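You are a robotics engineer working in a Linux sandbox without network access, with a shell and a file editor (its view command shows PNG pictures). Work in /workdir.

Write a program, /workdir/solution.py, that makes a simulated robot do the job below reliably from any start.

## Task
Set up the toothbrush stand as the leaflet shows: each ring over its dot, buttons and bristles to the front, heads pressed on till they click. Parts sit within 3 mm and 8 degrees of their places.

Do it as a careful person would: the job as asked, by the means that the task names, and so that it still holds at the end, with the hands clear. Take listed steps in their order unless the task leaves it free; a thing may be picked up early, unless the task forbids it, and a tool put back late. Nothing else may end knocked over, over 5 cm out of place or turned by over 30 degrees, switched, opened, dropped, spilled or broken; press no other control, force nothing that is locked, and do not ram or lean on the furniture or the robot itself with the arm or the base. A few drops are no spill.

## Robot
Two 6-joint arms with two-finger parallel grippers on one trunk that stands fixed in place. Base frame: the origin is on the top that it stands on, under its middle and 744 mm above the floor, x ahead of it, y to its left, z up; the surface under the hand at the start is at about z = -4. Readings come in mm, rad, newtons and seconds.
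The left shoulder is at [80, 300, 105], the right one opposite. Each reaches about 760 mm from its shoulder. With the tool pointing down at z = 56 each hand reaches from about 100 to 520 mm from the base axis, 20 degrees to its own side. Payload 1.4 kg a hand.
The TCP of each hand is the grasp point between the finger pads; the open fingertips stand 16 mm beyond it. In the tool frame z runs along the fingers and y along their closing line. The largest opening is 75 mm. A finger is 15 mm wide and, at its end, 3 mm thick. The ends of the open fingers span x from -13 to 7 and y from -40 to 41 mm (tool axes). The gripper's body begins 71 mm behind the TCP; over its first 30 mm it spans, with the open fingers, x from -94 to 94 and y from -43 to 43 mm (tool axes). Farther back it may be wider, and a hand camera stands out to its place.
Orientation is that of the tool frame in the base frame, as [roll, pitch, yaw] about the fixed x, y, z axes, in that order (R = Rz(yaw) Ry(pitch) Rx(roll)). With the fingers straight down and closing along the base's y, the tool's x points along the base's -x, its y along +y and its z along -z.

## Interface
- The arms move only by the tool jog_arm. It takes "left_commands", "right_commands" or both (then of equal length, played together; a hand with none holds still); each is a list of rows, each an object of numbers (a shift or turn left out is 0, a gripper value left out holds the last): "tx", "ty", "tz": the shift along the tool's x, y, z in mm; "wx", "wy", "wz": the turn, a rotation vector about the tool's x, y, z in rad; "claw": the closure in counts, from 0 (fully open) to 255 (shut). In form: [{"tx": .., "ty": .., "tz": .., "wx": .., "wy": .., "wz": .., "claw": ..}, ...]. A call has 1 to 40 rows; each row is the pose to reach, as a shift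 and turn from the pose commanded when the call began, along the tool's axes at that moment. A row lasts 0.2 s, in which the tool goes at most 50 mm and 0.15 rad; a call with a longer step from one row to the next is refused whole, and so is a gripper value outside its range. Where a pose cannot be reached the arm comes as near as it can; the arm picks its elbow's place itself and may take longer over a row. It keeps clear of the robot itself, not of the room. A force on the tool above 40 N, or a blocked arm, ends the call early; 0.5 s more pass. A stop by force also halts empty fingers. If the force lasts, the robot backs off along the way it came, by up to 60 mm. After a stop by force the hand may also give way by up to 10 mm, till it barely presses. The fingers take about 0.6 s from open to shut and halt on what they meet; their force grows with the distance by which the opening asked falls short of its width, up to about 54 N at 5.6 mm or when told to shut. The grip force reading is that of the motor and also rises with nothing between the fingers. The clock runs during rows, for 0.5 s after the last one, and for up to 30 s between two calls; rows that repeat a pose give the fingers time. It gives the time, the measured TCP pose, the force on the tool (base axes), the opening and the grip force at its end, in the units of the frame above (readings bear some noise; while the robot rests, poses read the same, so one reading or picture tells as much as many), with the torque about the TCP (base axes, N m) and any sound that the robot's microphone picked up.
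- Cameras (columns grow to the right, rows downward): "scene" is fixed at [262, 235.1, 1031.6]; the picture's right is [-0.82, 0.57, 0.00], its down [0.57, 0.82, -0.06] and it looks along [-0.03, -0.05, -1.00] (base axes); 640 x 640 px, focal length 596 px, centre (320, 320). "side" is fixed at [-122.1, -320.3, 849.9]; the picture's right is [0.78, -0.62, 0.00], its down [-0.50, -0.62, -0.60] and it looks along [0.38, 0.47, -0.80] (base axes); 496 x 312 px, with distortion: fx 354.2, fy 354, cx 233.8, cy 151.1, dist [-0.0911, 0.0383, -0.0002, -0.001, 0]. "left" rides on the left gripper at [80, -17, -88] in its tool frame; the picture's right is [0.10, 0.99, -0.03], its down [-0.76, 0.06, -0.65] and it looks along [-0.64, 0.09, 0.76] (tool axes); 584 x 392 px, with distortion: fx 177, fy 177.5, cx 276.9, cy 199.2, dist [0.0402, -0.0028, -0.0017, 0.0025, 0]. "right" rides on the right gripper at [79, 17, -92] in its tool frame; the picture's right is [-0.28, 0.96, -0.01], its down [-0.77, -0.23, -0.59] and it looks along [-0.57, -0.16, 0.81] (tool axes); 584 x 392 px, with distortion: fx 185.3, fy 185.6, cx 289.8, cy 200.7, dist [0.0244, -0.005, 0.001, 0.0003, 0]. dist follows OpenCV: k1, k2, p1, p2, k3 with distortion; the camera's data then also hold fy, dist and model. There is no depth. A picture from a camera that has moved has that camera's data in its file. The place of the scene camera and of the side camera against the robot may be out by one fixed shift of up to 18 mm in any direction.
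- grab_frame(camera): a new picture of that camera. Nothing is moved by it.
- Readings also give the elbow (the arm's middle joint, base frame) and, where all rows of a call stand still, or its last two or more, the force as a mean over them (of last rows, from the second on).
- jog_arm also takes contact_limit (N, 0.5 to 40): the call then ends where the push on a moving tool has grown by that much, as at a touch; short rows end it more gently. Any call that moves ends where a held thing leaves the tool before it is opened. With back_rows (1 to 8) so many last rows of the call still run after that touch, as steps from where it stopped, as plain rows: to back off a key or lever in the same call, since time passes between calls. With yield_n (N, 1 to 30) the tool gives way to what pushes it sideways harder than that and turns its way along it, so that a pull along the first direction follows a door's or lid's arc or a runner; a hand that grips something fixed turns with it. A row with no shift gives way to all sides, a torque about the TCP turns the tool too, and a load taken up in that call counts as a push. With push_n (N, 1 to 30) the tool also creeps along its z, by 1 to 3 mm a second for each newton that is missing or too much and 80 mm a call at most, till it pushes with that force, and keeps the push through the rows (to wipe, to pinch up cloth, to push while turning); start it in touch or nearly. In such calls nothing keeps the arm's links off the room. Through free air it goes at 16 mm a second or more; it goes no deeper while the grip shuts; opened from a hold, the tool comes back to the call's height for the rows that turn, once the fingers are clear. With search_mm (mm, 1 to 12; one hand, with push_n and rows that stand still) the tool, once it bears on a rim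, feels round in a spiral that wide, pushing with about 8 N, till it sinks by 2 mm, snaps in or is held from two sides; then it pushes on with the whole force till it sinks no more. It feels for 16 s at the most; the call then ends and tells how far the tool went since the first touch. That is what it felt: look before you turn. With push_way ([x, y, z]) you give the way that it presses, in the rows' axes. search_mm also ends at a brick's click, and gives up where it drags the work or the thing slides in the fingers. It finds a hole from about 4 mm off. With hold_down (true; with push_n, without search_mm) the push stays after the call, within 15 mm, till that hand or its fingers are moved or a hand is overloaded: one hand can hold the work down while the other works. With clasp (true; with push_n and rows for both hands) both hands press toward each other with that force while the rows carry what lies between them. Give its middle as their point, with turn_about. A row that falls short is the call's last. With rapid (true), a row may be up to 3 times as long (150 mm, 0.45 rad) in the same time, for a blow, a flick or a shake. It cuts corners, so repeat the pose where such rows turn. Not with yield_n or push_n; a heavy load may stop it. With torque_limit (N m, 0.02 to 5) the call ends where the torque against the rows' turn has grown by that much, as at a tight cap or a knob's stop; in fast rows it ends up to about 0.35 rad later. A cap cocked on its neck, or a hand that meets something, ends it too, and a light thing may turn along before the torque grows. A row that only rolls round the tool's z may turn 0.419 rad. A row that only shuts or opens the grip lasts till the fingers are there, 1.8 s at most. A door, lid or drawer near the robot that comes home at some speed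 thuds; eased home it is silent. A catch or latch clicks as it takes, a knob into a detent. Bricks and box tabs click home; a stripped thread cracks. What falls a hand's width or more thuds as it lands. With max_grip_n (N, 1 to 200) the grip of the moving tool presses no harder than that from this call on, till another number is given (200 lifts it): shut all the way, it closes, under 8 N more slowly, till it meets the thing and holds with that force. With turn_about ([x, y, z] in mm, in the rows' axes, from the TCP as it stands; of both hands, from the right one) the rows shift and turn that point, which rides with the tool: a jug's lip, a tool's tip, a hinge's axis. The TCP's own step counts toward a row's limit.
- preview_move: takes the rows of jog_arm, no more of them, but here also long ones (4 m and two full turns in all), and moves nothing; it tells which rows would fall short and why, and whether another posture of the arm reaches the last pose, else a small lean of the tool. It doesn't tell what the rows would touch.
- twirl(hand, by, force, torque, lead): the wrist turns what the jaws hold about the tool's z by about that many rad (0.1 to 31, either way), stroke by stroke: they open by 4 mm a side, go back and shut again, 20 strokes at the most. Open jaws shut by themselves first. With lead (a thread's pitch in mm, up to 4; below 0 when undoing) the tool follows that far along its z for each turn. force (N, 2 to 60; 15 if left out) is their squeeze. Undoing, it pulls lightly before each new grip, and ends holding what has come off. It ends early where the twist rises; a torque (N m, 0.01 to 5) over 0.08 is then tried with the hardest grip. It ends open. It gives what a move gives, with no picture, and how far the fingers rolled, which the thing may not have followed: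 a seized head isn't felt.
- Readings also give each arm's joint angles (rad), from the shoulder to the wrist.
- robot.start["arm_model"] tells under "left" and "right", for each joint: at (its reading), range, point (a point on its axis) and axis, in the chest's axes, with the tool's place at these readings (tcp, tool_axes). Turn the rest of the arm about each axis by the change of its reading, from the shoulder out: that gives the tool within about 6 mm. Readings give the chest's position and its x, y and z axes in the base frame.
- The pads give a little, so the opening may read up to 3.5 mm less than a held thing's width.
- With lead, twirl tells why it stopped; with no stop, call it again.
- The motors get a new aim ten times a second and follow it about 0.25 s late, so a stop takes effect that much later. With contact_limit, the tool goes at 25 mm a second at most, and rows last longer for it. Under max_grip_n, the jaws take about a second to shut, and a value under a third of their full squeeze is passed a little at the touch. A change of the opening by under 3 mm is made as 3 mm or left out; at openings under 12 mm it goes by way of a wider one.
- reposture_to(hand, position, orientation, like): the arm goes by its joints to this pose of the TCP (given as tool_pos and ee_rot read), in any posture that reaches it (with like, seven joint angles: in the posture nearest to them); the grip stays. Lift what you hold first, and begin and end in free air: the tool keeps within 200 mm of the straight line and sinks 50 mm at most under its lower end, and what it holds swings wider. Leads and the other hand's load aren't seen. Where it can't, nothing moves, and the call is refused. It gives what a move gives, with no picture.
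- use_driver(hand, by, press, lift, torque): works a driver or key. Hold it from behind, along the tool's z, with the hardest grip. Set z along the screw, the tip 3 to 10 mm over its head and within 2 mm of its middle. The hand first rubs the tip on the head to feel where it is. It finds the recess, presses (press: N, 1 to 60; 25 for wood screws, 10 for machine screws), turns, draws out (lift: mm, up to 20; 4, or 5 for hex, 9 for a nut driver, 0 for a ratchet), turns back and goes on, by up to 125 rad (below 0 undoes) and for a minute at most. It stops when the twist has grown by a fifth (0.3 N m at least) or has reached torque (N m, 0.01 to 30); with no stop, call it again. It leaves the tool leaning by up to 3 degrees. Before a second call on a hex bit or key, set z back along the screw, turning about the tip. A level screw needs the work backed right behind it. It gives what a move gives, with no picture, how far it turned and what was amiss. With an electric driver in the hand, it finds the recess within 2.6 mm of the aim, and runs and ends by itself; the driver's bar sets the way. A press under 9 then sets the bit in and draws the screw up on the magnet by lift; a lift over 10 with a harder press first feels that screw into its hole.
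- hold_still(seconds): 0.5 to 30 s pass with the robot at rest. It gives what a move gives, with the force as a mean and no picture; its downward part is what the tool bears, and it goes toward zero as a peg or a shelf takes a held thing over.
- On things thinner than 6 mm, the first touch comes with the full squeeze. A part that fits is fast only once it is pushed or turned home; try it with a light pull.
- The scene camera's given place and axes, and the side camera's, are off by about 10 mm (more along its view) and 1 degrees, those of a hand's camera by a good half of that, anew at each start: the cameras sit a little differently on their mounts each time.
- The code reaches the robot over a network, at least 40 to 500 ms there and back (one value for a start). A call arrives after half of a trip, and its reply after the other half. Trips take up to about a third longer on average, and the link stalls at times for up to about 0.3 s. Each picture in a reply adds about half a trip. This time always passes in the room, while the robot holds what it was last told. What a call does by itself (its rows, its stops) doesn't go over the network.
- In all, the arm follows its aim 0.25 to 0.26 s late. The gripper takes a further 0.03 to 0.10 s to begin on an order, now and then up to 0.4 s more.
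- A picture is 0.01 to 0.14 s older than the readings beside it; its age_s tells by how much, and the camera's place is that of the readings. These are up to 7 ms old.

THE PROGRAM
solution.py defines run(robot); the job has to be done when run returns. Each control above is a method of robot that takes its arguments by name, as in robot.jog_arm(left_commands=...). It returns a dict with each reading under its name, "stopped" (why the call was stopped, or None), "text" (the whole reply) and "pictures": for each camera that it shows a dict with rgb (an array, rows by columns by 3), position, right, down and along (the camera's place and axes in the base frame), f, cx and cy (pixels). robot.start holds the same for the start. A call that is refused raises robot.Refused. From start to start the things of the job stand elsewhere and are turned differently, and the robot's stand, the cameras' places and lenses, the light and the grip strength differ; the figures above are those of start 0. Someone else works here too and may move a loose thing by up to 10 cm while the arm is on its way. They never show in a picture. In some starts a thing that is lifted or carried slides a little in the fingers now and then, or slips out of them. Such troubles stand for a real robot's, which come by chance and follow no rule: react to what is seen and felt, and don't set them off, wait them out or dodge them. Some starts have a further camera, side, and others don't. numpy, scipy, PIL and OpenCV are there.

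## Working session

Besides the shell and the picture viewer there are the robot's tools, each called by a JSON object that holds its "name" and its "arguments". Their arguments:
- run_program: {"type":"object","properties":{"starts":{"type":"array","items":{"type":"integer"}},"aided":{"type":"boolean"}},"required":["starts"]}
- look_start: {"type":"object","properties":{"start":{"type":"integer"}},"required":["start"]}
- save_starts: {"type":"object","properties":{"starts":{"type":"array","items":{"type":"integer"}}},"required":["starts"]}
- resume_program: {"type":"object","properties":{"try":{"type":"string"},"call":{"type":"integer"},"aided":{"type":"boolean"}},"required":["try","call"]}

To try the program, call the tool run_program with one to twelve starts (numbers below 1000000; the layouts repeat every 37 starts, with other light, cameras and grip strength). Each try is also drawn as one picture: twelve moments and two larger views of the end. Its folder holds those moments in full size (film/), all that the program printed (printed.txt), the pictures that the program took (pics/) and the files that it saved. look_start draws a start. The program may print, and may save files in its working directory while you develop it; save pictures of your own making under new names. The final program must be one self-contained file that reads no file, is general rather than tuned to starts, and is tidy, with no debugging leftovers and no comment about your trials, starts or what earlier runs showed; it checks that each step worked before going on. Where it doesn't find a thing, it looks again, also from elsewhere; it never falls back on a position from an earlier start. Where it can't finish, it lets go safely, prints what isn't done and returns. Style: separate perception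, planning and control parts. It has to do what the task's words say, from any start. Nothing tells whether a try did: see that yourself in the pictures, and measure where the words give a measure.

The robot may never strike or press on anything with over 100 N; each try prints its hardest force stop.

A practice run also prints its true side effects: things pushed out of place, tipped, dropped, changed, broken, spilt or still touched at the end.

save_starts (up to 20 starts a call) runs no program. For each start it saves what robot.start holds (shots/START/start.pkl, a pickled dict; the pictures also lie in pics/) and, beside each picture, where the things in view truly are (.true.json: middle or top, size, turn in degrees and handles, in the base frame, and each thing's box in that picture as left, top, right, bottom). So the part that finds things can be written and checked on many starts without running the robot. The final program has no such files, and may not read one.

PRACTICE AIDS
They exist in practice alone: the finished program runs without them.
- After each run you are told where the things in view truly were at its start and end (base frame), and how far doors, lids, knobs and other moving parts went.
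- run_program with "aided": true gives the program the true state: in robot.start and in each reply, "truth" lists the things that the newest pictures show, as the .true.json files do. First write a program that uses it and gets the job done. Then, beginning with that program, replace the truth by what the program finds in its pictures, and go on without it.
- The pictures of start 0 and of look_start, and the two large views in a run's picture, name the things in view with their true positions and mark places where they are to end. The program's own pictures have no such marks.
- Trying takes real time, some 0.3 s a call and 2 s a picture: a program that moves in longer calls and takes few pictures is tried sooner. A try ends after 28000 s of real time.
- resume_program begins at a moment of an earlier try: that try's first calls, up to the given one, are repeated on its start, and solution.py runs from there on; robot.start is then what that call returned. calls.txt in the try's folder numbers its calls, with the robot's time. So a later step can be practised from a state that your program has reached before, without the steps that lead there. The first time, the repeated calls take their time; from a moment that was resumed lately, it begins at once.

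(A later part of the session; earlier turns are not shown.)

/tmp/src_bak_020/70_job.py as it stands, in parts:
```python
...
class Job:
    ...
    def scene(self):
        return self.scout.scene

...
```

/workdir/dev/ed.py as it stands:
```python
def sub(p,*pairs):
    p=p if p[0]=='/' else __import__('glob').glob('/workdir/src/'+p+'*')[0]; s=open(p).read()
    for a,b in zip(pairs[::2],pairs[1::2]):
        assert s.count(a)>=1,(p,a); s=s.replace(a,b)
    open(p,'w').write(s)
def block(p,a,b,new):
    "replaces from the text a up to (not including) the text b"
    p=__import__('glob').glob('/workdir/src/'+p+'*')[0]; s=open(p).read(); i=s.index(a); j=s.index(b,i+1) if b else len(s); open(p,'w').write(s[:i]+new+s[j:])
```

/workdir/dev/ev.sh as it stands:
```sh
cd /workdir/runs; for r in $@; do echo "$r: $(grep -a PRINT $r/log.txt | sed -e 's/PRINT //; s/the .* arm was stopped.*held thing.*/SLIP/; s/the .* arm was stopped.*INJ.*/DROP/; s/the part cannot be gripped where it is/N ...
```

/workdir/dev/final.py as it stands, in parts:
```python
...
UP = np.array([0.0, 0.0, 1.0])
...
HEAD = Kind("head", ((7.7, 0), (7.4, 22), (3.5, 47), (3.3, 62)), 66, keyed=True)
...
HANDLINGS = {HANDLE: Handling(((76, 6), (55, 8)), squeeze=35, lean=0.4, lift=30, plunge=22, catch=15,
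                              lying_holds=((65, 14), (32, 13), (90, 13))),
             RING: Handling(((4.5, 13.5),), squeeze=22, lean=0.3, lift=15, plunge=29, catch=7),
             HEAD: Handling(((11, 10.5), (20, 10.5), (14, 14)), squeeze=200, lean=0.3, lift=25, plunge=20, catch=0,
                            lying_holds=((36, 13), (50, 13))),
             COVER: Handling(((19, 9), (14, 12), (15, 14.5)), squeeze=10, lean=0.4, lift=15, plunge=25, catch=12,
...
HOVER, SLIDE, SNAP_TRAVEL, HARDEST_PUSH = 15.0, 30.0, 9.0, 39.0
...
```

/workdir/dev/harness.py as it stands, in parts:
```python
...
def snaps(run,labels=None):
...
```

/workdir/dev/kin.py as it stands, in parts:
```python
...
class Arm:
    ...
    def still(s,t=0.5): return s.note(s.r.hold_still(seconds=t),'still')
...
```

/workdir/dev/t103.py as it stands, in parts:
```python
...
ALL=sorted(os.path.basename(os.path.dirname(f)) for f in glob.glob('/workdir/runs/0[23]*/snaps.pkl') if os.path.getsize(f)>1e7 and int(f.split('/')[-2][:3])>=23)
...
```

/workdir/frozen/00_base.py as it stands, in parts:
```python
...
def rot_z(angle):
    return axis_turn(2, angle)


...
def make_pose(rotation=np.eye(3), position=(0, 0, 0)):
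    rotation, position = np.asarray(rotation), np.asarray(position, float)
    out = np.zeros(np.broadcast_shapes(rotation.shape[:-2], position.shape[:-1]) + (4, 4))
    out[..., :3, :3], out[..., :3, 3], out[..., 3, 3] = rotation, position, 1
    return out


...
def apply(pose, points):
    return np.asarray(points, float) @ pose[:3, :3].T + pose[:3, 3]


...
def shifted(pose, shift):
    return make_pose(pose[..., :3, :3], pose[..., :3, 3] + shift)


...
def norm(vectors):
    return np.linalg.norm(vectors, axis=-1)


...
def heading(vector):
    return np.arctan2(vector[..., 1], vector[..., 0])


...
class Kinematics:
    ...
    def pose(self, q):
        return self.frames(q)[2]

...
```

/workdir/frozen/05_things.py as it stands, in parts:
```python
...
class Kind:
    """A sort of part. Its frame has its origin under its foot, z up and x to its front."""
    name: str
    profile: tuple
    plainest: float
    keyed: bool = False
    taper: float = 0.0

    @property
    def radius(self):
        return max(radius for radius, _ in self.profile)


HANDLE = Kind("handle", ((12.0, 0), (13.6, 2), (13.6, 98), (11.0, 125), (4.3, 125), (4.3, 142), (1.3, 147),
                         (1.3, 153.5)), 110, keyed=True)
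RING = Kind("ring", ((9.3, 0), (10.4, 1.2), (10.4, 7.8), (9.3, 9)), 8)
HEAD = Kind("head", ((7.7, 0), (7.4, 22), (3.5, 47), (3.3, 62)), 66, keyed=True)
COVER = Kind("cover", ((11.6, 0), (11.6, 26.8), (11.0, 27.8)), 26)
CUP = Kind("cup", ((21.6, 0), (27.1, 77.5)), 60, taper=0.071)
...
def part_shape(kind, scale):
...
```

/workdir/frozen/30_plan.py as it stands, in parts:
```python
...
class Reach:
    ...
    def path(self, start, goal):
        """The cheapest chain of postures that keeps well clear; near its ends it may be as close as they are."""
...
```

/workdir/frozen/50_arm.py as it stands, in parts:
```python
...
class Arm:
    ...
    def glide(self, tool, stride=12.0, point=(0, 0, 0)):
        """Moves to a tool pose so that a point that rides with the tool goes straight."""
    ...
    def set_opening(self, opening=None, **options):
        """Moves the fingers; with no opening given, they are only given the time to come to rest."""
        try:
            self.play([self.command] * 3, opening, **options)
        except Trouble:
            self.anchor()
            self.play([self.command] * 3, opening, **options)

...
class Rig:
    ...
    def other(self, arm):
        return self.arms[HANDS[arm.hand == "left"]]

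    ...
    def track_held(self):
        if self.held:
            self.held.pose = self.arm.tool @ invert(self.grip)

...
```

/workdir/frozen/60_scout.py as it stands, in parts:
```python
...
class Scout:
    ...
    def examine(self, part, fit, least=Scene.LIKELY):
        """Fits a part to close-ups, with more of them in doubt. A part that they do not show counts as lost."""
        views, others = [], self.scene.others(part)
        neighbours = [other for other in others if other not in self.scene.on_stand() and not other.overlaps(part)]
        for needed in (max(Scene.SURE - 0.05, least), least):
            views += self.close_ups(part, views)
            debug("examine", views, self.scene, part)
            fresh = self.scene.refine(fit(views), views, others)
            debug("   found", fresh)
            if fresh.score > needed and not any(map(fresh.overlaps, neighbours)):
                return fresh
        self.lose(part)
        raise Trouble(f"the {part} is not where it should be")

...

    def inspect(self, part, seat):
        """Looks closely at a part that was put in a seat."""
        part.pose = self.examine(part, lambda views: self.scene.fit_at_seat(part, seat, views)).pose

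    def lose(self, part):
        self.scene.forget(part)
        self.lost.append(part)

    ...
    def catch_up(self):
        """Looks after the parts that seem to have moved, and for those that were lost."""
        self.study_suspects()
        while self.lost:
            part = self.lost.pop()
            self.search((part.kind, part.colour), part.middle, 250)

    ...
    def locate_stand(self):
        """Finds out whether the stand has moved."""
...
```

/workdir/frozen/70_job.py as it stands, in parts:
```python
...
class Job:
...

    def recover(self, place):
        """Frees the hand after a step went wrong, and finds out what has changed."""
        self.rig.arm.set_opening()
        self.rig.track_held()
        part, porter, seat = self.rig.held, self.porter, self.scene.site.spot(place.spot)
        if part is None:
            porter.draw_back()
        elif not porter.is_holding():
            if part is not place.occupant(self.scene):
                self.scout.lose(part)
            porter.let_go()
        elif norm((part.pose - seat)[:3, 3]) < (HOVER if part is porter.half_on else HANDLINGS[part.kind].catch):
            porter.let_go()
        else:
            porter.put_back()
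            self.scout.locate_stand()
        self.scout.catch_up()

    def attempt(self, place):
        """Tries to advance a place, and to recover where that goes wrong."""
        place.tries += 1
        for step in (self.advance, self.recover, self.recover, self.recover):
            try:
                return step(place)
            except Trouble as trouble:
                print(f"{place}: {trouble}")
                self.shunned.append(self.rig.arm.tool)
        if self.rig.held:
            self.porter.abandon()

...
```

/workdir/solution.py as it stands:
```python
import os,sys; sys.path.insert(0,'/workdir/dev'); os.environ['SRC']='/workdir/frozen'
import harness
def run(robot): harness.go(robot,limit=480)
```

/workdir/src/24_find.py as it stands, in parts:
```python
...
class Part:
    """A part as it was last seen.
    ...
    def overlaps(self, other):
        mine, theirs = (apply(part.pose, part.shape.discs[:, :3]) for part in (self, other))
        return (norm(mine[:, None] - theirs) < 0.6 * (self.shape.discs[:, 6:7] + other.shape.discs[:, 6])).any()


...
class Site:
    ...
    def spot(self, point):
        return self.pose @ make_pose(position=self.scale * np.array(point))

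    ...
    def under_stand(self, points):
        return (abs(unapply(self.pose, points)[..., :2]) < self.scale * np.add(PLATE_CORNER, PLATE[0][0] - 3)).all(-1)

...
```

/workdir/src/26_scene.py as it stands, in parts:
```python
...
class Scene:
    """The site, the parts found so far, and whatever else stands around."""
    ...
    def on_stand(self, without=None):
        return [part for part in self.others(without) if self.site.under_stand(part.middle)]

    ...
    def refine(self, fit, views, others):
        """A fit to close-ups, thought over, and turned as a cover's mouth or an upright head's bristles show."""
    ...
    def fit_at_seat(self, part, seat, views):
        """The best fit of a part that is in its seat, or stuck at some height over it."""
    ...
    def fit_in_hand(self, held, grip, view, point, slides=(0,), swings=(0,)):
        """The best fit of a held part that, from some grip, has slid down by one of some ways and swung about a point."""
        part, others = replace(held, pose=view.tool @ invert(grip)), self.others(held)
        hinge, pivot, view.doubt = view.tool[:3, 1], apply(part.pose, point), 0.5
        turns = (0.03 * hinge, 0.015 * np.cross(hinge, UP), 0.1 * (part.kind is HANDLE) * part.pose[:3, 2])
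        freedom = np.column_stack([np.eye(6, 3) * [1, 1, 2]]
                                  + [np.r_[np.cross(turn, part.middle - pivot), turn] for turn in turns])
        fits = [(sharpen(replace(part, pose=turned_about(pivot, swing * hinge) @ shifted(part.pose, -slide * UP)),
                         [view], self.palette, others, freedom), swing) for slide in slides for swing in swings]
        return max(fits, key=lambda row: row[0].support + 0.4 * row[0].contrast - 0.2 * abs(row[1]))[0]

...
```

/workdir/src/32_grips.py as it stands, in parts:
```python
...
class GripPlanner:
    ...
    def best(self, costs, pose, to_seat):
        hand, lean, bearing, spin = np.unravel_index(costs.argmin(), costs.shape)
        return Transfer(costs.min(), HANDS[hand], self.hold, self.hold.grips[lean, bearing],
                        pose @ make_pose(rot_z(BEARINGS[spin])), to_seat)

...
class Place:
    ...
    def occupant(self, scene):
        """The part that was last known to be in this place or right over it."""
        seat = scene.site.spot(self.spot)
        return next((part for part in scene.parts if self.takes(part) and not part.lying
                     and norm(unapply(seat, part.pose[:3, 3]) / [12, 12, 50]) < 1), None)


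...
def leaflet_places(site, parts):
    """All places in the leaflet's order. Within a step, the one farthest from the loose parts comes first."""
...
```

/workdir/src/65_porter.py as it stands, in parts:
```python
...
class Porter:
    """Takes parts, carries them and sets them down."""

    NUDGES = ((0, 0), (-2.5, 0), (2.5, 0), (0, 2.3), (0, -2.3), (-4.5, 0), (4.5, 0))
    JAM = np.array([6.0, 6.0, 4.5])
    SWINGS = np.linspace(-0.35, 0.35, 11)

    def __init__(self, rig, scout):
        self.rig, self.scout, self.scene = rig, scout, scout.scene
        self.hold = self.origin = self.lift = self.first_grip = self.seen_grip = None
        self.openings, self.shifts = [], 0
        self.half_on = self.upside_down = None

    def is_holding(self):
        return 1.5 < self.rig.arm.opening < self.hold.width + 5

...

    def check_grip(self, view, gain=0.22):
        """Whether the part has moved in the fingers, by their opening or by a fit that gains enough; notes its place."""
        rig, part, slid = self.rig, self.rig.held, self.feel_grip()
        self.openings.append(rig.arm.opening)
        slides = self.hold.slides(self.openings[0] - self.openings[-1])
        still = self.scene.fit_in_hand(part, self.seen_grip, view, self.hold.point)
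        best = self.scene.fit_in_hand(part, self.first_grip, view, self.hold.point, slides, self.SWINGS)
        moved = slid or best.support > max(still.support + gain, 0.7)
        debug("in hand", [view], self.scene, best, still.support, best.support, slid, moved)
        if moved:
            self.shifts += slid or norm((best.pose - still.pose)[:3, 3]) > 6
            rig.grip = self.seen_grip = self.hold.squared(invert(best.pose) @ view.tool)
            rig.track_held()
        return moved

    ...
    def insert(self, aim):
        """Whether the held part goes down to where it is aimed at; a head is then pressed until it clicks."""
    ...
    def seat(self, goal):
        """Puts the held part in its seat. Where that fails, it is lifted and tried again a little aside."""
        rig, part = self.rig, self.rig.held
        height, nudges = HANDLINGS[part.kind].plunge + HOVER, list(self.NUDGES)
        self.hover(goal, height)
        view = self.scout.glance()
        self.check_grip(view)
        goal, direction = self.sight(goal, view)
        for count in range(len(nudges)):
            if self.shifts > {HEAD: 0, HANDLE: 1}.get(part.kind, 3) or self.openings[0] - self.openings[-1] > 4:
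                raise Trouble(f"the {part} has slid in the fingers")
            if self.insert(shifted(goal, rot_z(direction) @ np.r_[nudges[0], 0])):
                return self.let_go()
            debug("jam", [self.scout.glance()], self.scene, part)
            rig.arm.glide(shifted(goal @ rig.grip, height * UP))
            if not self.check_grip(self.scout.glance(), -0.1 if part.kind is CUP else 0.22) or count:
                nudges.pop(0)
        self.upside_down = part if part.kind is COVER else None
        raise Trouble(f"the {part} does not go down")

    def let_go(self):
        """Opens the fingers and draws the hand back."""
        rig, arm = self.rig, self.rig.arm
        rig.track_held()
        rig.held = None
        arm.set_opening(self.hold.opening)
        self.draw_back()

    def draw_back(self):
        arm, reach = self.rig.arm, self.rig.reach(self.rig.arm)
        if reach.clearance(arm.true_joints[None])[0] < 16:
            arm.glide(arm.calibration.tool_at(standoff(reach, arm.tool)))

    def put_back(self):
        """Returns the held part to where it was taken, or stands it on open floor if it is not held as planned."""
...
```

```bash
cd /workdir && sed -n 1,60p src/05_things.py; cat dev/ed.py; cat dev/t103.py; sed -n 1,200p dev/harness.py
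```

```text
# ======================================================================================
# The things of the job, at their nominal size
# ======================================================================================

class Shape:
    """A rigid thing, as creases that can show as edges and as a stack of thin discs.

    A crease is a point, a tangent and the normals of the two faces that meet there.
    A disc is a centre, an axis, a radius, the slope of its rim and half its thickness.
    """

    def __init__(self, scale):
        self.scale = scale
        self.creases = np.zeros((0, 4, 3))
        self.marks = np.zeros((0, 4, 3))
        self.discs = np.zeros((0, 9))

    def middle(self):
        return UP * self.creases[:, 0, 2].max() / 2

    def bulk(self):
        """The point of the axis around which most of the thing lies."""
        return UP * np.average(self.discs[:, 2], weights=self.discs[:, 6] ** 2 * self.discs[:, 8])

    def add_wall(self, profile, centres, angles, pose=np.eye(4)):
        """Adds the creases of a profile of (radius, height) that is swept around some centres."""
        profile = self.scale * np.array(profile, float)
        steps = np.diff(np.vstack([profile[0] * [0, 1], profile, profile[-1] * [0, 1]]), axis=0)
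        normals = unit(steps[:, ::-1] * [1, -1])
        for corner, below, above in zip(profile, normals, normals[1:]):
            rows = np.stack([self.scale * centres + circle(*corner, angles), circle(1, 0, angles + np.pi / 2),
                             circle(*below, angles), circle(*above, angles)], 1) @ pose[:3, :3].T
            rows[:, 0] += pose[:3, 3]
            self.creases = np.vstack([self.creases, rows])

    def add_round(self, profile, rotation=np.eye(3), position=(0, 0, 0)):
        pose = make_pose(rotation, self.scale * np.array(position))
        self.add_wall(profile, 0, around(int(10 + 2 * max(radius for radius, _ in profile))), pose)
        for low, high in itertools.pairwise(self.scale * np.array(profile, float)):
            count = int(np.ceil((high[1] - low[1]) / 2.5))
            for share in (np.arange(count) + 0.5) / max(count, 1):
                radius, height = low + share * (high - low)
                disc = np.r_[apply(pose, height * UP), pose[:3, 2], radius, np.divide(*(high - low)),
                             (high[1] - low[1]) / count / 2]
                self.discs = np.vstack([self.discs, disc])

    def add_mark(self, points, tangents, normals):
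        """Adds the border of a painted patch."""
        rows = np.stack(np.broadcast_arrays(self.scale * points, tangents, 0 * points, normals), 1)
        self.marks = np.vstack([self.marks, rows])

    def outline(self, eye, marks=True):
        """Points of the edges that an eye can see, each with the direction out of the thing."""
        creases = np.vstack([self.creases, self.marks]) if marks else self.creases
        sight = eye - creases[:, 0]
        first, second = ((creases[:, 2:] * sight[:, None]).sum(2) > 0.02 * norm(sight)[:, None]).T
def sub(p,*pairs):
    p=p if p[0]=='/' else __import__('glob').glob('/workdir/src/'+p+'*')[0]; s=open(p).read()
    for a,b in zip(pairs[::2],pairs[1::2]):
        assert s.count(a)>=1,(p,a); s=s.replace(a,b)
    open(p,'w').write(s)
def block(p,a,b,new):
    "replaces from the text a up to (not including) the text b"
    p=__import__('glob').glob('/workdir/src/'+p+'*')[0]; s=open(p).read(); i=s.index(a); j=s.index(b,i+1) if b else len(s); open(p,'w').write(s[:i]+new+s[j:])
"pairs of (at grip, hover) with the truth"
from harness import *
ALL=sorted(os.path.basename(os.path.dirname(f)) for f in glob.glob('/workdir/runs/0[23]*/snaps.pkl') if os.path.getsize(f)>1e7 and int(f.split('/')[-2][:3])>=23)
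def stand_truth(run):
    ts=[t for e in stream(f'/workdir/runs/{run}/snaps.pkl') for t in e['truth'] if t['name']=='toothbrush stand']
    return ts
def pairs(run):
    f=f'/workdir/runs/pairs_{run}/snaps.pkl'
    if not os.path.exists(f):
        os.makedirs(os.path.dirname(f),exist_ok=True); out=open(f,'wb'); g=None; st=None
        for e in stream(f'/workdir/runs/{run}/snaps.pkl'):
            st=next((t for t in e['truth'] if t['name']=='toothbrush stand'),st)
            if e['label']=='at grip': g=e
            if e['label']=='hover' and g:
                e['truth']=list(e['truth'])+[st]*bool(st); pickle.dump(g,out); pickle.dump(e,out); g=None
        out.close()
    it=snaps('pairs_'+run)
    for g in it: yield g,next(it)
def true_rel(S,q,T):
    "true offset of the held part from its seat, and the believed seat's middle"
    site=S.site; s=site.scale; t=nearest(q,T)
    if t is None or norm(q.middle-t['centre'])>25: return None
    R=site.pose[:3,:3]; loc=unapply(site.pose,q.middle)/s
    z={HANDLE:95,RING:147.3,HEAD:188.5,COVER:214,CUP:57.3}[q.kind]; x={HANDLE:-11.6,RING:-11.6,HEAD:-9.8,COVER:-10.6,CUP:0}[q.kind]
    y=126*np.sign(loc[1]) if q.kind is CUP else 56*np.round(loc[1]/56); seat=site.spot((x,y,z))[:3,3]
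    if q.kind in(HANDLE,CUP):
        c=[u for u in T if u['name']=='toothbrush stand']
        if not c: return None
        true=np.array(c[0]['centre'])+rot_z(np.radians(c[0]['yaw']-90))@(s*np.array([x,y,z-20]))
    else:
        c=[u for u in T if u['name'].endswith('handle') and norm((u['centre']-seat)[:2])<12]
        if not c: return None
        true=np.array(c[0]['centre'])+R@(s*np.array([x+11.6,0,z-95]))
    return np.array(t['centre'])-true,seat,t
if __name__=='__main__':
    k=int(sys.argv[1]); out=[]
    for run in ALL[k::2]:
        for (l,n,(g,),Sg,p,Tg),(l2,n2,(h,),S,q,T) in pairs(run):
            r=true_rel(S,q,T); tg=nearest(p,Tg)
            if r is None or tg is None: continue
            rel,seat,t=r; g.doubt=h.doubt=.05
            carried=h.tool@invert(g.tool); taken=carried@p.pose
            row=dict(run=run,n=n2,kind=q.kind.name,lying=p.lying,rel=rel,seat=seat,mid=q.middle,pose=q.pose,taken=taken,tilt=t['tilt'],ray=unit(q.pose[:3,3]-h.eye),y=h.tool[:3,1],R=carried[:3,:3],dpick=p.middle-tg['centre'],dhover=q.middle-t['centre'])
            f=fit_outline(p.shape,p.pose,[g],3*np.eye(6,3),Sg.others(p),5); row['g']=(f.pose-p.pose)[:3,3],f.support,f.seen
            for d in (1.3,3):
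                foot=q.pose[:3,3]; f=fit_outline(Group(S.site,S.on_stand(q)),np.eye(4),[h],np.diag([d,d,d,.003,.003,.003]),[q],2+d,foot); row['t',d]=apply(f.pose,foot)-foot,f.support,f.seen
            out.append(row)
    pickle.dump(out,open(f'/workdir/dev/cache/rel{k}.pkl','wb')); print(len(out))
"dev: records a try (replies + snapshots), compares with the truth, and can replay the first calls of an earlier try"
import os; os.environ.setdefault('OMP_NUM_THREADS','1'); os.environ.setdefault('OPENBLAS_NUM_THREADS','1')
import sys,time,traceback,resource; sys.path.insert(0,'/workdir/dev')
import lib; from lib import *
cv2.setNumThreads(1)
def stream(f):
    f=open(f,'rb')
    while True:
        try: yield pickle.load(f)
        except (EOFError,pickle.UnpicklingError): return
LIMIT=850
class Done(BaseException): pass
class Rec:
    def __init__(s,robot,old=None,upto=0,out='.'):
        s.r=robot; s.old=stream(f'/workdir/runs/{old}/calls.pkl') if old else None; s.upto=upto; s.n=0; s.f=open(out+'/calls.pkl','wb'); s.log=open(out+'/log.txt','w',buffering=1); s.snap=open(out+'/snaps.pkl','wb')
        s.start=next(s.old) if old else dict(robot.start); pickle.dump(s.start,s.f); s.Refused=robot.Refused if robot else type('Refused',(Exception,),{}); s.truth=s.start.get('truth',[]); s.all={}; lib.debug=s.debug
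        s.said=0
        def say(*a):
            s.said+=1; s.debug('PRINT',*map(str,a))
            if s.said<7 or a[0][0] in 'NT': print(f'[{s.n}]',str(a[0])[:130])
        lib.print=say
    def __getattr__(s,name):
        def call(**k):
            if s.n<s.upto:
                try: n,k0,r=next(s.old)
                except StopIteration: raise Done()
                if n!=name or not same(k,k0): s.debug('DIVERGED',n,name); print('DIVERGED at',s.n,n,name); raise Done()
            elif s.r is None or s.n>LIMIT or os.path.exists("/tmp/stop"): raise Done()
            elif s.pending and name=='jog_arm': r=s.inject(k)
            else: r=dict(getattr(s.r,name)(**k))
            s.n+=1; pickle.dump((name,k,r),s.f); s.f.flush(); s.truth=r.get('truth') or []
            if s.n<90:
                for t in s.truth: s.all[t['name'],tuple(t['centre'])]=t
            if r.get('heard') or r.get('stopped'): s.debug('HEARD',str(r.get('heard')),str(r.get('stopped')))
            return r
        return call
    pending=False; drops=0; rng=None
    def inject(s,k):
        s.pending=False; key=[x for x in k if x.endswith('_commands')][0]; rows=k[key]; i=int(s.rng.integers(0,max(len(rows)-4,1)))
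        wide=float(np.clip((76-s.width-12)/.3,0,255)); rows=rows[:i]+[dict(x,claw=wide) for x in rows[i:i+3]]
        s.r.jog_arm(**{key:rows}); r=dict(s.r.jog_arm(**{key:[dict(claw=255)]*3})); r['stopped']='INJECTED drop'; return r
    def debug(s,*a):
        if a[0]=='gripped': s.width=a[1]
        if a[0]=='lifted' and s.drops:
            s.rng=s.rng or np.random.default_rng(int(abs(s.start['left_tool_pos'][0])*10)); s.pending=s.rng.random()<s.drops
        V=[x for x in a if isinstance(x,list) and x and isinstance(x[0],View)]; S=[x for x in a if isinstance(x,Scene)]; P=[x for x in a if isinstance(x,Part)]
        T=list(s.all.values()) if a[0]=='survey' else s.truth
        if V and S:
            lean=lambda p:replace(p,shape=None); site=copy.copy(S[0].site); site.shape=None
            pickle.dump(dict(label=a[0],n=s.n,views=[{k:(np.packbits(x) if k=='blocked' else x) for k,x in v.__dict__.items() if k not in('levels','tints')} for v in V[0]],site=site,palette=S[0].palette,parts=[lean(p) for p in S[0].parts],
                clutter=S[0].clutter if a[0] in('survey','search') else None,part=lean(P[0]) if P else None,index=next((i for i,p in enumerate(S[0].parts) if P and p is P[0]),None),truth=T),s.snap); s.snap.flush()
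        s.log.write(f'{s.n} '+' '.join(('\n    ' if len(P)>3 else '')+versus(x,T) if isinstance(x,Part) else '%.2f'%x if isinstance(x,(float,np.floating)) else str(x) for x in a if not isinstance(x,Scene) and not any(x is v for v in V))+'\n')
def same(a,b):
    if isinstance(a,dict): return a.keys()==b.keys() and all(same(a[k],b[k]) for k in a)
    if isinstance(a,list): return len(a)==len(b) and all(same(x,y) for x,y in zip(a,b))
    return abs(a-b)<.02 if isinstance(a,float) else a==b
def nearest(p,T):
    c=[t for t in T if t['name'].endswith(p.kind.name)]
    return min(c,key=lambda t:norm(p.middle-t['centre'])) if c else None
def versus(p,T):
    t=nearest(p,T); o='%s %s y%.0f t%.0f s%.2f'%(p,p.middle.round().astype(int),np.degrees(heading(p.pose[:3,0])),np.degrees(np.arccos(np.clip(p.pose[2,2],-1,1))),p.score)
    if t: o+=' {d%s'%(p.middle-t['centre']).round(1)+(' dy%.0f'%np.degrees(wrap(heading(p.pose[:3,0])-np.radians(t['yaw']-90))) if p.kind.keyed else '')+' t%s}'%t['tilt']
    return o
def snaps(run,labels=None):
    for e in stream(f'/workdir/runs/{run}/snaps.pkl'):
        if labels and not e['label'].startswith(labels): continue
        V=[]
        for d in e['views']:
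            v=View.__new__(View); v.__dict__.update(d); v.blocked=np.unpackbits(v.blocked)[:v.rgb.size//3].reshape(v.rgb.shape[:2])>0; e['palette'].balance(v); V.append(v)
        site=e['site']; site.__dict__.setdefault('gap',409.5-site.board_edges[1]); site.shape=stand_shape(site.scale); S=Scene(site,e['palette']); S.parts=e['parts']; S.clutter=e['clutter']
        for p in S.parts+[e['part']]*(e['part'] is not None): p.shape=part_shape(p.kind,site.scale)
        yield e['label'],e['n'],V,S,(S.parts[e['index']] if e['index'] is not None else e['part']),e['truth']
def go(robot,old=None,upto=0,out='.',drops=0,limit=1300):
    global LIMIT; LIMIT=limit
    R=Rec(robot,old,upto,out); R.drops=drops; t0=time.time()
    try: lib.run(R)
    except Done: pass
    except Exception: print(''.join(traceback.format_exc().splitlines(True)[-7:])); R.log.write(traceback.format_exc())
    print('calls',R.n,'cpu %.0f real %.0f mem %d'%(time.process_time(),time.time()-t0,resource.getrusage(0).ru_maxrss//1024))
if __name__=='__main__':
    os.makedirs('/tmp/replay',exist_ok=True); go(None,sys.argv[1],int(sys.argv[2]) if len(sys.argv)>2 else 10**6,'/tmp/replay')
```

```bash
cd /workdir/dev && cat > /tmp/e.py <<'E'
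import sys; sys.path.insert(0,'/workdir/dev')
from ed import *
sub('24','''    @property
    def middle(self):
        return apply(self.pose, self.shape.middle)
''','''    @property
    def proof(self):
        """The support, drawn toward a middling one where little of the part is in view."""
        return np.average([self.support, 0.7], weights=[self.seen, 0.25])

    @property
    def middle(self):
        return apply(self.pose, self.shape.middle)
''')
sub('26','row[0].support + 0.4 * row[0].contrast','row[0].proof + 0.4 * row[0].contrast')
sub('65','def check_grip(self, view, gain=0.22):','def check_grip(self, view, gain=CLEAR_GAIN):',
 'moved = slid or best.support > max(still.support + gain, 0.7)','moved = slid or best.seen > 0.3 and best.proof > max(still.proof + gain, 0.7)',
 'still.support, best.support, slid','still.proof, best.proof, best.seen, slid',
 '    SWINGS = np.linspace(-0.35, 0.35, 11)\n','    SWINGS, CLEAR_GAIN = np.linspace(-0.35, 0.35, 11), 0.17\n',
 '-0.1 if part.kind is CUP else 0.22','-0.1 if part.kind is CUP else self.CLEAR_GAIN')
sub('70','''            if part is not place.occupant(self.scene):
                self.scout.lose(part)
            porter.let_go()
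''','''            self.rig.held = None
            if norm((part.pose - seat)[:2, 3]) < 40:
                part.pose = make_pose(rot_z(heading(part.pose[:3, 0])), seat[:3, 3])
            else:
                self.scout.lose(part)
            porter.let_go()
''')
E
python /tmp/e.py; cd ..; python dev/build.py; sed -n 90,155p src/05_things.py
cat > dev/t110.py <<'E'
"do empty seats score?"
from t103 import *
k=int(sys.argv[1]); out=[]
for run in ALL[-12:][k::2]:
    last=None
    for l,n,V,S,p,T in snaps(run,('examine',)):
        if not S.site.under_stand(p.middle) or len(V)!=2: continue
        pl=leaflet_places(S.site,S.parts); me=next((q for q in pl if q.occupant(S) is p),None)
        if me is None: continue
        cand=[q for q in pl if q.below and q.below[-1] is me]+[q for q in pl if q.kind is p.kind and q is not me and all(b.occupant(S) for b in q.below) and norm(q.spot-me.spot)<70]
        for q in cand:
            if q.occupant(S): continue
            seat=S.site.spot(q.spot); part=Part(q.kind,q.colour,part_shape(q.kind,S.site.scale),seat)
            f=S.refine(S.fit_at_seat(part,seat,V),V,S.parts)
            out.append((q.kind.name,f.score)); 
            if f.score>.25: print(run,n,q,'%.2f'%f.score,(f.pose-seat)[:3,3].round())
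for kn in KN: print(kn,len([1 for a,b in out if a==kn]),np.sort([b for a,b in out if a==kn])[-3:])
E
cd dev; (timeout 560 python t110.py 0 > o0.txt 2>&1 & timeout 560 python t110.py 1 >o1.txt 2>&1; wait); cat o0.txt o1.txt
```

```text
unused []
undefined []
lines 2807 long []
        sideways, angles = np.array([0.0, 1.0, 0.0]), around(count)[:, None]
        return centres + radii * (np.cos(angles) * sideways + np.sin(angles) * np.cross(axes, sideways))


@dataclass(frozen=True)
class Kind:
    """A sort of part. Its frame has its origin under its foot, z up and x to its front."""
    name: str
    profile: tuple
    plainest: float
    keyed: bool = False
    taper: float = 0.0

    @property
    def radius(self):
        return max(radius for radius, _ in self.profile)


HANDLE = Kind("handle", ((12.0, 0), (13.6, 2), (13.6, 98), (11.0, 125), (4.3, 125), (4.3, 142), (1.3, 147),
                         (1.3, 153.5)), 110, keyed=True)
RING = Kind("ring", ((9.3, 0), (10.4, 1.2), (10.4, 7.8), (9.3, 9)), 8)
HEAD = Kind("head", ((7.7, 0), (7.4, 22), (3.5, 47), (3.3, 62)), 66, keyed=True)
COVER = Kind("cover", ((11.6, 0), (11.6, 26.8), (11.0, 27.8)), 26)
CUP = Kind("cup", ((21.6, 0), (27.1, 77.5)), 60, taper=0.071)
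BRUSH, BRUSH_HEIGHT = ((5.0, -4), (6.3, -3), (6.3, 2.1), (5.6, 2.1), (5.6, 8.8)), 67.5
CIRCLE_MARKS = {RING: ((5.1, 9, 1), (5.1, 0, -1)), COVER: ((11.5, 27.3, 1), (11.5, 27.3, -1)), CUP: ((24.9, 77.5, 1),)}
PANEL_HEIGHTS, PANEL_ANGLE = (36, 103), 0.645

PLATE, PLATE_CORNER, PLATE_TOP = ((28, 0), (28, 15), (26, 18)), (22, 134), 18
DOTS, DOT_RADIUS = np.array([(30, 56 * k, PLATE_TOP) for k in (-1, 0, 1)]), 10.3
SOCKETS, SOCKET_SIZE = np.array([(-11.4, 56 * k, PLATE_TOP) for k in (-1, 0, 1)]), (18.5, 22)
CUP_SEATS, CUP_SEAT_SIZE = np.array([(0, 126 * k, PLATE_TOP) for k in (-1, 1)]), (27.5, 8)
PEGS_FROM_BOARD_CORNER, PEG_SIZE = np.array([(-57 - 75 * k, -45, 0) for k in range(3)]), (4.5, 10)


@functools.cache
def part_shape(kind, scale):
    shape = Shape(scale)
    shape.add_round(kind.profile)
    if kind is HEAD:
        shape.add_round(BRUSH, rot_y(np.pi / 2), BRUSH_HEIGHT * UP)
    for radius, height, facing in CIRCLE_MARKS.get(kind, ()):
        angles = around(int(10 + 2 * radius))
        shape.add_mark(circle(radius, height, angles), circle(facing, 0, angles + np.pi / 2), facing * UP)
    if kind is HANDLE:
        arc = np.linspace(-0.8, 0.8, 7) * PANEL_ANGLE
        for side, height in zip((-1, 1), PANEL_HEIGHTS):
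            shape.add_mark(circle(kind.radius, np.linspace(*PANEL_HEIGHTS, 24)[1:-1], side * PANEL_ANGLE),
                           side * UP, circle(1, 0, side * PANEL_ANGLE))
            shape.add_mark(circle(kind.radius, height, arc), circle(-side, 0, arc + np.pi / 2), circle(1, 0, arc))
    return shape


@functools.cache
def stand_shape(scale):
    shape = Shape(scale)
    angles = around(32)
    signs = np.sign(circle(1, 0, angles))
    along = np.linspace(-0.97, 0.97, 40)
    centres = np.vstack([signs] + [np.c_[0 * along + side, along, 0 * along] for side in (1, -1)]
                        + [np.c_[along, 0 * along + side, 0 * along][::3] for side in (1, -1)])
    turns = np.r_[angles, np.repeat([0, np.pi], 40), np.repeat([np.pi / 2, -np.pi / 2], 14)]
    shape.add_wall(PLATE, centres * np.r_[PLATE_CORNER, 0], turns)
    for dot in DOTS:
        shape.add_mark(dot + circle(DOT_RADIUS, 0, angles), circle(1, 0, angles + np.pi / 2), UP)
    return shape
028_start15 121 white handle (middle) 0.51 [ 52. -48.  18.]
028_start15 302 white head (left) 0.26 [ 5.  1. -1.]
028_start15 349 white head (middle) 0.35 [-1. -0.  0.]
028_start15 466 blue cover (middle) 0.29 [-12.   6. -25.]
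028_start18 114 white handle (middle) 0.38 [ 28.  18. -12.]
028_start18 383 white head (middle) 0.33 [12. -5. 24.]
028_start18 428 white head (left) 0.34 [   8.   -5. -125.]
028_start18 477 white head (middle) 0.80 [  4. -15.   9.]
028_start18 548 white head (right) 0.28 [  -5.   -7. -125.]
028_start18 653 blue cover (middle) 0.55 [ 21. -27.  26.]
028_start21 146 white handle (left) 0.28 [-1.  0. 18.]
028_start21 208 white head (right) 0.26 [ 3. 14.  1.]
028_start21 239 pink ring (left) 0.53 [-4.  9. 18.]
028_start21 268 white head (left) 0.32 [-4. -2.  1.]
028_start21 577 blue cover (right) 0.28 [-14.  -7.  -0.]
028_start24 151 white handle (left) 0.35 [10. -8.  4.]
028_start24 261 white head (right) 0.26 [ 7. 21. -9.]
028_start24 367 white head (middle) 0.54 [-16.  -6.  -1.]
028_start24 471 blue cover (right) 0.27 [-15.  12.   9.]
028_start27 226 white head (right) 0.26 [ -1. -17.   7.]
028_start27 411 blue cover (middle) 0.32 [  1. -14.  -4.]
028_start27 411 white head (right) 0.32 [  -8.    4. -124.]
028_start27 483 blue cover (middle) 0.27 [-6. -4.  1.]
028_start27 513 blue cover (right) 0.32 [-10.   9. -17.]
030_start54 145 white handle (left) 0.39 [-46.  -7.  -0.]
030_start54 366 blue cover (left) 0.26 [-18.   5. -12.]
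030_start54 366 white head (middle) 0.29 [ -10.   -5. -132.]
handle 16 [0.38 0.39 0.51]
ring 36 [0.18 0.21 0.53]
head 29 [0.35 0.54 0.8 ]
cover 26 [0.32 0.32 0.55]
cup 0 []
028_start16 115 white handle (middle) 0.33 [-4. -3. 18.]
028_start16 248 white head (middle) 0.41 [-6. -3.  1.]
028_start19 119 white handle (middle) 0.61 [ -7. -53.   0.]
028_start19 284 white head (right) 0.30 [-3. -1. -1.]
028_start19 318 white head (middle) 0.32 [-5.  7. 10.]
028_start19 463 white head (right) 0.33 [   4.   14. -129.]
028_start22 148 white handle (left) 0.36 [15. 20. 14.]
028_start22 212 white head (right) 0.45 [   4.    8. -126.]
028_start22 368 white head (right) 0.37 [ 1. 31. 36.]
028_start25 112 white handle (middle) 0.29 [-16.  54.   7.]
028_start25 237 white head (middle) 0.26 [  -1.   16. -133.]
028_start30 120 white handle (middle) 0.40 [-3. -5. -1.]
028_start30 154 white handle (left) 0.26 [-9. -3.  1.]
028_start30 317 white head (left) 0.42 [-20. -12.  21.]
028_start30 388 white head (middle) 0.43 [  -1.   -9. -130.]
028_start30 620 blue cover (right) 0.26 [-8. 12. -0.]
030_start63 110 white handle (middle) 0.28 [-23. -38.   1.]
030_start63 152 white handle (left) 0.41 [ 12. -56.  -0.]
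030_start63 221 white head (right) 0.49 [  -9.   -2. -128.]
030_start63 252 white head (middle) 0.38 [-5. -1.  1.]
030_start63 283 white head (left) 0.29 [-9. -4. 19.]
030_start63 402 white head (right) 0.47 [   5.    5. -128.]
handle 13 [0.4  0.41 0.61]
ring 33 [0.15 0.18 0.19]
head 30 [0.45 0.47 0.49]
cover 27 [0.21 0.23 0.26]
cup 0 []
```

```bash
cd /workdir/runs && for k in handle ring head cover cup; do echo $k; cat 02[678]_*/log.txt 030*/log.txt | grep -B1 " verify .* $k " | grep found | sed 's/.* s\([0-9.]*\).*/\1/' | sort -n | awk '{a[NR]=$1} END{for(i=1;i<=14;i++)printf "%s ",a[i]; print " med",a[int(NR/2)],NR}'; done; cat 02[678]_*/log.txt 030*/log.txt | grep " verify .* head " | awk '{$1="";print}' | sed 's/.*\[//; s/\].*//' | awk '{print sqrt($1*$1+$2*$2), $3}' | sort -n | tail -6
```

```text
handle
0.43 0.48 0.49 0.49 0.51 0.52 0.52 0.52 0.53 0.53 0.54 0.54 0.54 0.56  med 0.62 86
ring
0.62 0.65 0.66 0.67 0.69 0.70 0.72 0.73 0.77 0.77 0.80 0.80 0.80 0.81  med 0.90 67
head
0.46 0.51 0.51 0.55 0.56 0.58 0.60 0.62 0.62 0.63 0.63 0.63 0.64 0.65  med 0.74 60
cover
0.54 0.61 0.62 0.62 0.62 0.65 0.66 0.67 0.69 0.69 0.69 0.70 0.71 0.72  med 0.80 57
cup
0.54 0.61 0.61 0.63 0.63 0.65 0.65 0.65 0.66 0.66 0.66 0.67 0.68 0.68  med 0.71 37
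1.68671 0.04
1.71956 0.18
1.9251 0.13
2.27431 -1.2
2.4016 -0.24
2.60622 0.49
```

```bash
cd /workdir/dev && cat > /tmp/e.py <<'E'
import sys; sys.path.insert(0,'/workdir/dev')
from ed import *
block('70','    def recover(self, place):','    def attempt(','''    def recover(self, place):
        """Frees the hand after a step went wrong, and finds out what has changed."""
        self.rig.arm.set_opening()
        self.rig.track_held()
        part, porter, seat = self.rig.held, self.porter, self.scene.site.spot(place.spot)
        if part is None:
            porter.draw_back()
        elif not porter.is_holding():
            self.trace_fallen(part, seat)
        elif norm((part.pose - seat)[:3, 3]) < (HOVER if part is porter.half_on else HANDLINGS[part.kind].catch):
            porter.let_go()
        else:
            porter.put_back()
            self.scout.locate_stand()
        self.scout.catch_up()

    def trace_fallen(self, part, seat):
        """A part that has slipped out counts as lost, unless it plainly shows to have dropped into its seat."""
        self.rig.held = None
        if norm((part.pose - seat)[:2, 3]) > 40:
            self.scout.lose(part)
            self.porter.let_go()
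        else:
            part.pose = make_pose(rot_z(heading(part.pose[:3, 0])), seat[:3, 3])
            self.porter.let_go()
            self.scout.inspect(part, seat, Scene.SURE)

''')
sub('60','''    def inspect(self, part, seat):
        """Looks closely at a part that was put in a seat."""
        part.pose = self.examine(part, lambda views: self.scene.fit_at_seat(part, seat, views)).pose''','''    def inspect(self, part, seat, least=Scene.LIKELY):
        """Looks closely at a part that was put in a seat."""
        part.pose = self.examine(part, lambda views: self.scene.fit_at_seat(part, seat, views), least).pose''',
'''        neighbours = [other for other in others if other not in self.scene.on_stand() and not other.overlaps(part)]
''','''        neighbours = [other for other in others
                      if (other.kind is part.kind or other not in self.scene.on_stand()) and not other.overlaps(part)]
''')
E
python /tmp/e.py; cd ..; python dev/build.py; grep -n "" runs/029_start54/printed.txt | head -20; ls runs/029_start54 runs/030_start54; sh dev/ev.sh '030_*' | head -40
```

```text
unused []
undefined []
lines 2814 long []
1:white head (left): the white head does not go down
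2:white head (left): the white head is not where it should be
3:white head (left): the blue cover seems to have been moved
4:white head (left): the white head does not go down
5:white head (middle): the white head seems to have been moved
6:white head (right): the blue cover seems to have been moved
7:white head (right): the white head does not go down
8:white head (right): the white head is not where it should be
9:white head (left): the white head seems to have been moved
10:white head (left): the white head has slid in the fingers
11:white head (right): the white head is not where it should be
12:white head (right): the white head has slid in the fingers
13:white head (right): there is no clear way for the arm
14:white head (left): the white head does not go down
15:white head (left): a straight move is out of the left arm's reach
16:white head (left): the white head is not where it should be
17:white head (left): the white head seems to have been moved
18:white head (right): the white head does not go down
19:white head (right): the white head is not where it should be
20:mint cup (left): the stand seems to have been moved
runs/029_start54:
calls.txt
film
film.png
pics
printed.txt
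solution.py

runs/030_start54:
calls.pkl
calls.txt
film
film.png
log.txt
pics
printed.txt
snaps.pkl
solution.py
030_start54: 457 head.m SLID; 
030_start63: 434 head.r SLID; 466 head.r GONE; 
```

```bash
cd /workdir/runs && for f in 02[2-8]_*/log.txt 030*/log.txt; do grep -B1 -H " jam white head" $f | cut -c1-190 | sed 's/_start/_/; s/.log.txt//' | grep -v '^--' ; done | head -70; cat 02[2-8]_*/log.txt 030*/log.txt | grep -c " down white head"
```

```text
024_0-380    lower 9.00 [ 7.3   9.42 18.56] [ 0.7 -2.2 14.8]
024_0:381 jam white head [294 105 231] y173 t4 s0.59 {d[ 0.1  4.  27.2] dy-2 t17}
024_0-391    lower 9.00 [ 5.17  6.61 16.73] [ 0.1 -4.  16.5]
024_0:392 jam white head [293 105 229] y173 t4 s0.59 {d[-0.5  3.6 25.4] dy-2 t17}
024_0-402    lower 9.00 [-3.37 -6.72 17.73] [ 0.9 -0.7 11.8]
024_0:403 jam white head [283  88 230] y173 t2 s0.59 {d[-0.8  2.9 26.4] dy-1 t16}
024_0-413    lower 9.00 [5.1  4.18 7.56] [ 0.2 -3.4 20.9]
024_0:414 jam white head [291 103 220] y173 t2 s0.59 {d[-1.8  2.  17.3] dy-1 t19}
024_0-424    lower 9.00 [ 3.75  5.34 15.85] [ 0.5 -1.7 12.1]
024_0:425 jam white head [293 101 228] y173 t4 s0.59 {d[-0.6  1.8 26.5] dy-1 t23}
025_4-1144    press 0.00 [-0.6 -1.   0.7] [0.18 1.02 0.31] False
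025_4:1145 jam white head [275  53 193] y171 t0 s0.82 {d[2.2 0.9 0.5] dy-1 t1}
025_4-1155    lower 4.25 [2.2  3.42 3.96] [0.9 1.3 2. ]
025_4:1157 jam white head [273  50 202] y171 t0 s0.82 {d[2.  1.3 0.6] dy-1 t1}
025_7-369    lower -0.50 [4.17 4.05 2.44] [2.3 3.3 4.1]
025_7:371 jam white head [247 145 204] y-175 t0 s0.62 {d[ 1.3  0.2 -0.5] dy7 t1}
025_7-403    press -1.00 [ 1.5 -0.5  4.2] [-3.56  1.39  1.65] False
025_7:404 jam white head [242 145 203] y-174 t2 s0.62 {d[ 1.3 -0.1 -0.6] dy7 t2}
025_7-412    lower -0.50 [4.48 2.65 2.55] [0.8 1.3 2.8]
025_7:414 jam white head [247 146 203] y-175 t1 s0.62 {d[ 0.6  0.2 -0.8] dy7 t1}
025_7-474    lower -0.50 [4.01 2.25 2.9 ] [1.4 0.3 1.9]
025_7:476 jam white head [251  89 207] y-175 t0 s0.59 {d[-0.5  1.5  0.1] dy-103 t0}
025_7-511    press -1.00 [2.3 1.3 3.7] [-1.09  1.31  1.59] False
025_7:512 jam white head [250  90 203] y-174 t1 s0.59 {d[-0.3  0.5 -0.5] dy-102 t1}
025_7-549    press -2.00 [ 0.  -0.8  3.3] [-2.94  2.77  1.75] False
025_7:550 jam white head [246  95 204] y-174 t1 s0.59 {d[-1.1  1.5 -0.3] dy-101 t1}
030_54-334    lower -0.50 [ 4.13 -0.84  5.  ] [0.8 0.5 2.5]
030_54:336 jam white head [258 256 205] y-172 t0 s0.70 {d[-0.   0.8  0.9] dy-0 t4}
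030_54-445    press -1.00 [-0.8  0.8  0.8] -1.91 False
030_54:446 jam white head [265 200 202] y-172 t1 s0.79 {d[-3.6  0.4 -0.6] dy-1 t1}
030_54-453    lower -0.50 [ 7.57 -2.23  7.4 ] [-0.6 -1.3  4.6]
030_54:455 jam white head [266 202 207] y-172 t0 s0.79 {d[ 0.1  1.8 -5.1] dy-0 t7}
030_63-430    lower 13.50 [0.61 1.16 5.91] [0.7 0.  0.6]
030_63:432 jam white head [253 117 215] y178 t1 s0.81 {d[-0.6 -4.9 -0.5] dy0 t7}
100
```

```bash
cd /workdir/dev && cat > /tmp/e.py <<'E'
import sys; sys.path.insert(0,'/workdir/dev')
from ed import *
sub('65','''        """Puts the held part in its seat. Where that fails, it is lifted and tried again a little aside."""''',
'''        """Puts the held part in its seat. Where that fails, it is lifted and tried again a little aside.

        A head is lifted so little that a handle which clings to it stays in its socket.
        """''',
'''            rig.arm.glide(shifted(goal @ rig.grip, height * UP))
            if not self.check''','''            rig.arm.glide(shifted(goal @ rig.grip, (height - 7 * (part.kind is HEAD)) * UP))
            if not self.check''')
E
python /tmp/e.py; cd ..; python dev/build.py; cat dev/freeze.sh dev/ev.sh; sh dev/freeze.sh; df -h /workdir | tail -1
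```

```text
unused []
undefined []
lines 2817 long []
cd /workdir; rm -rf frozen /tmp/stop; cp -r src frozen; cp dev/stub.py solution.py; [ -n "$1" ] && sed -i "s/go(robot)/go(robot,$1)/" solution.py; cat solution.py | tail -1
cd /workdir/runs; for r in $@; do echo "$r: $(grep -a PRINT $r/log.txt | sed -e 's/PRINT //; s/the .* arm was stopped.*held thing.*/SLIP/; s/the .* arm was stopped.*INJ.*/DROP/; s/the part cannot be gripped where it is/NOGRIP/; s/ (\(.\)[a-z]*): /.\1 /; s/the .* has slid.*/SLID/; s/the [a-z]* *\([a-z]*\) seems to have been moved/MOVED-\1/; s/the .* is not where it should be/GONE/; s/the part is not in sight/UNSEEN/; s/the .* does not go down/JAM/; s/ \(white\|blue\|mint\|pink\|teal\|yellow\) / /' | cut -c1-70 | awk '{k=$2$3$4$5; if(k!=p) printf "%s; ", $0; else printf "+"; p=k}')"; done
def run(robot): harness.go(robot)
/dev/vda        252G   24G   58G  30% /
```

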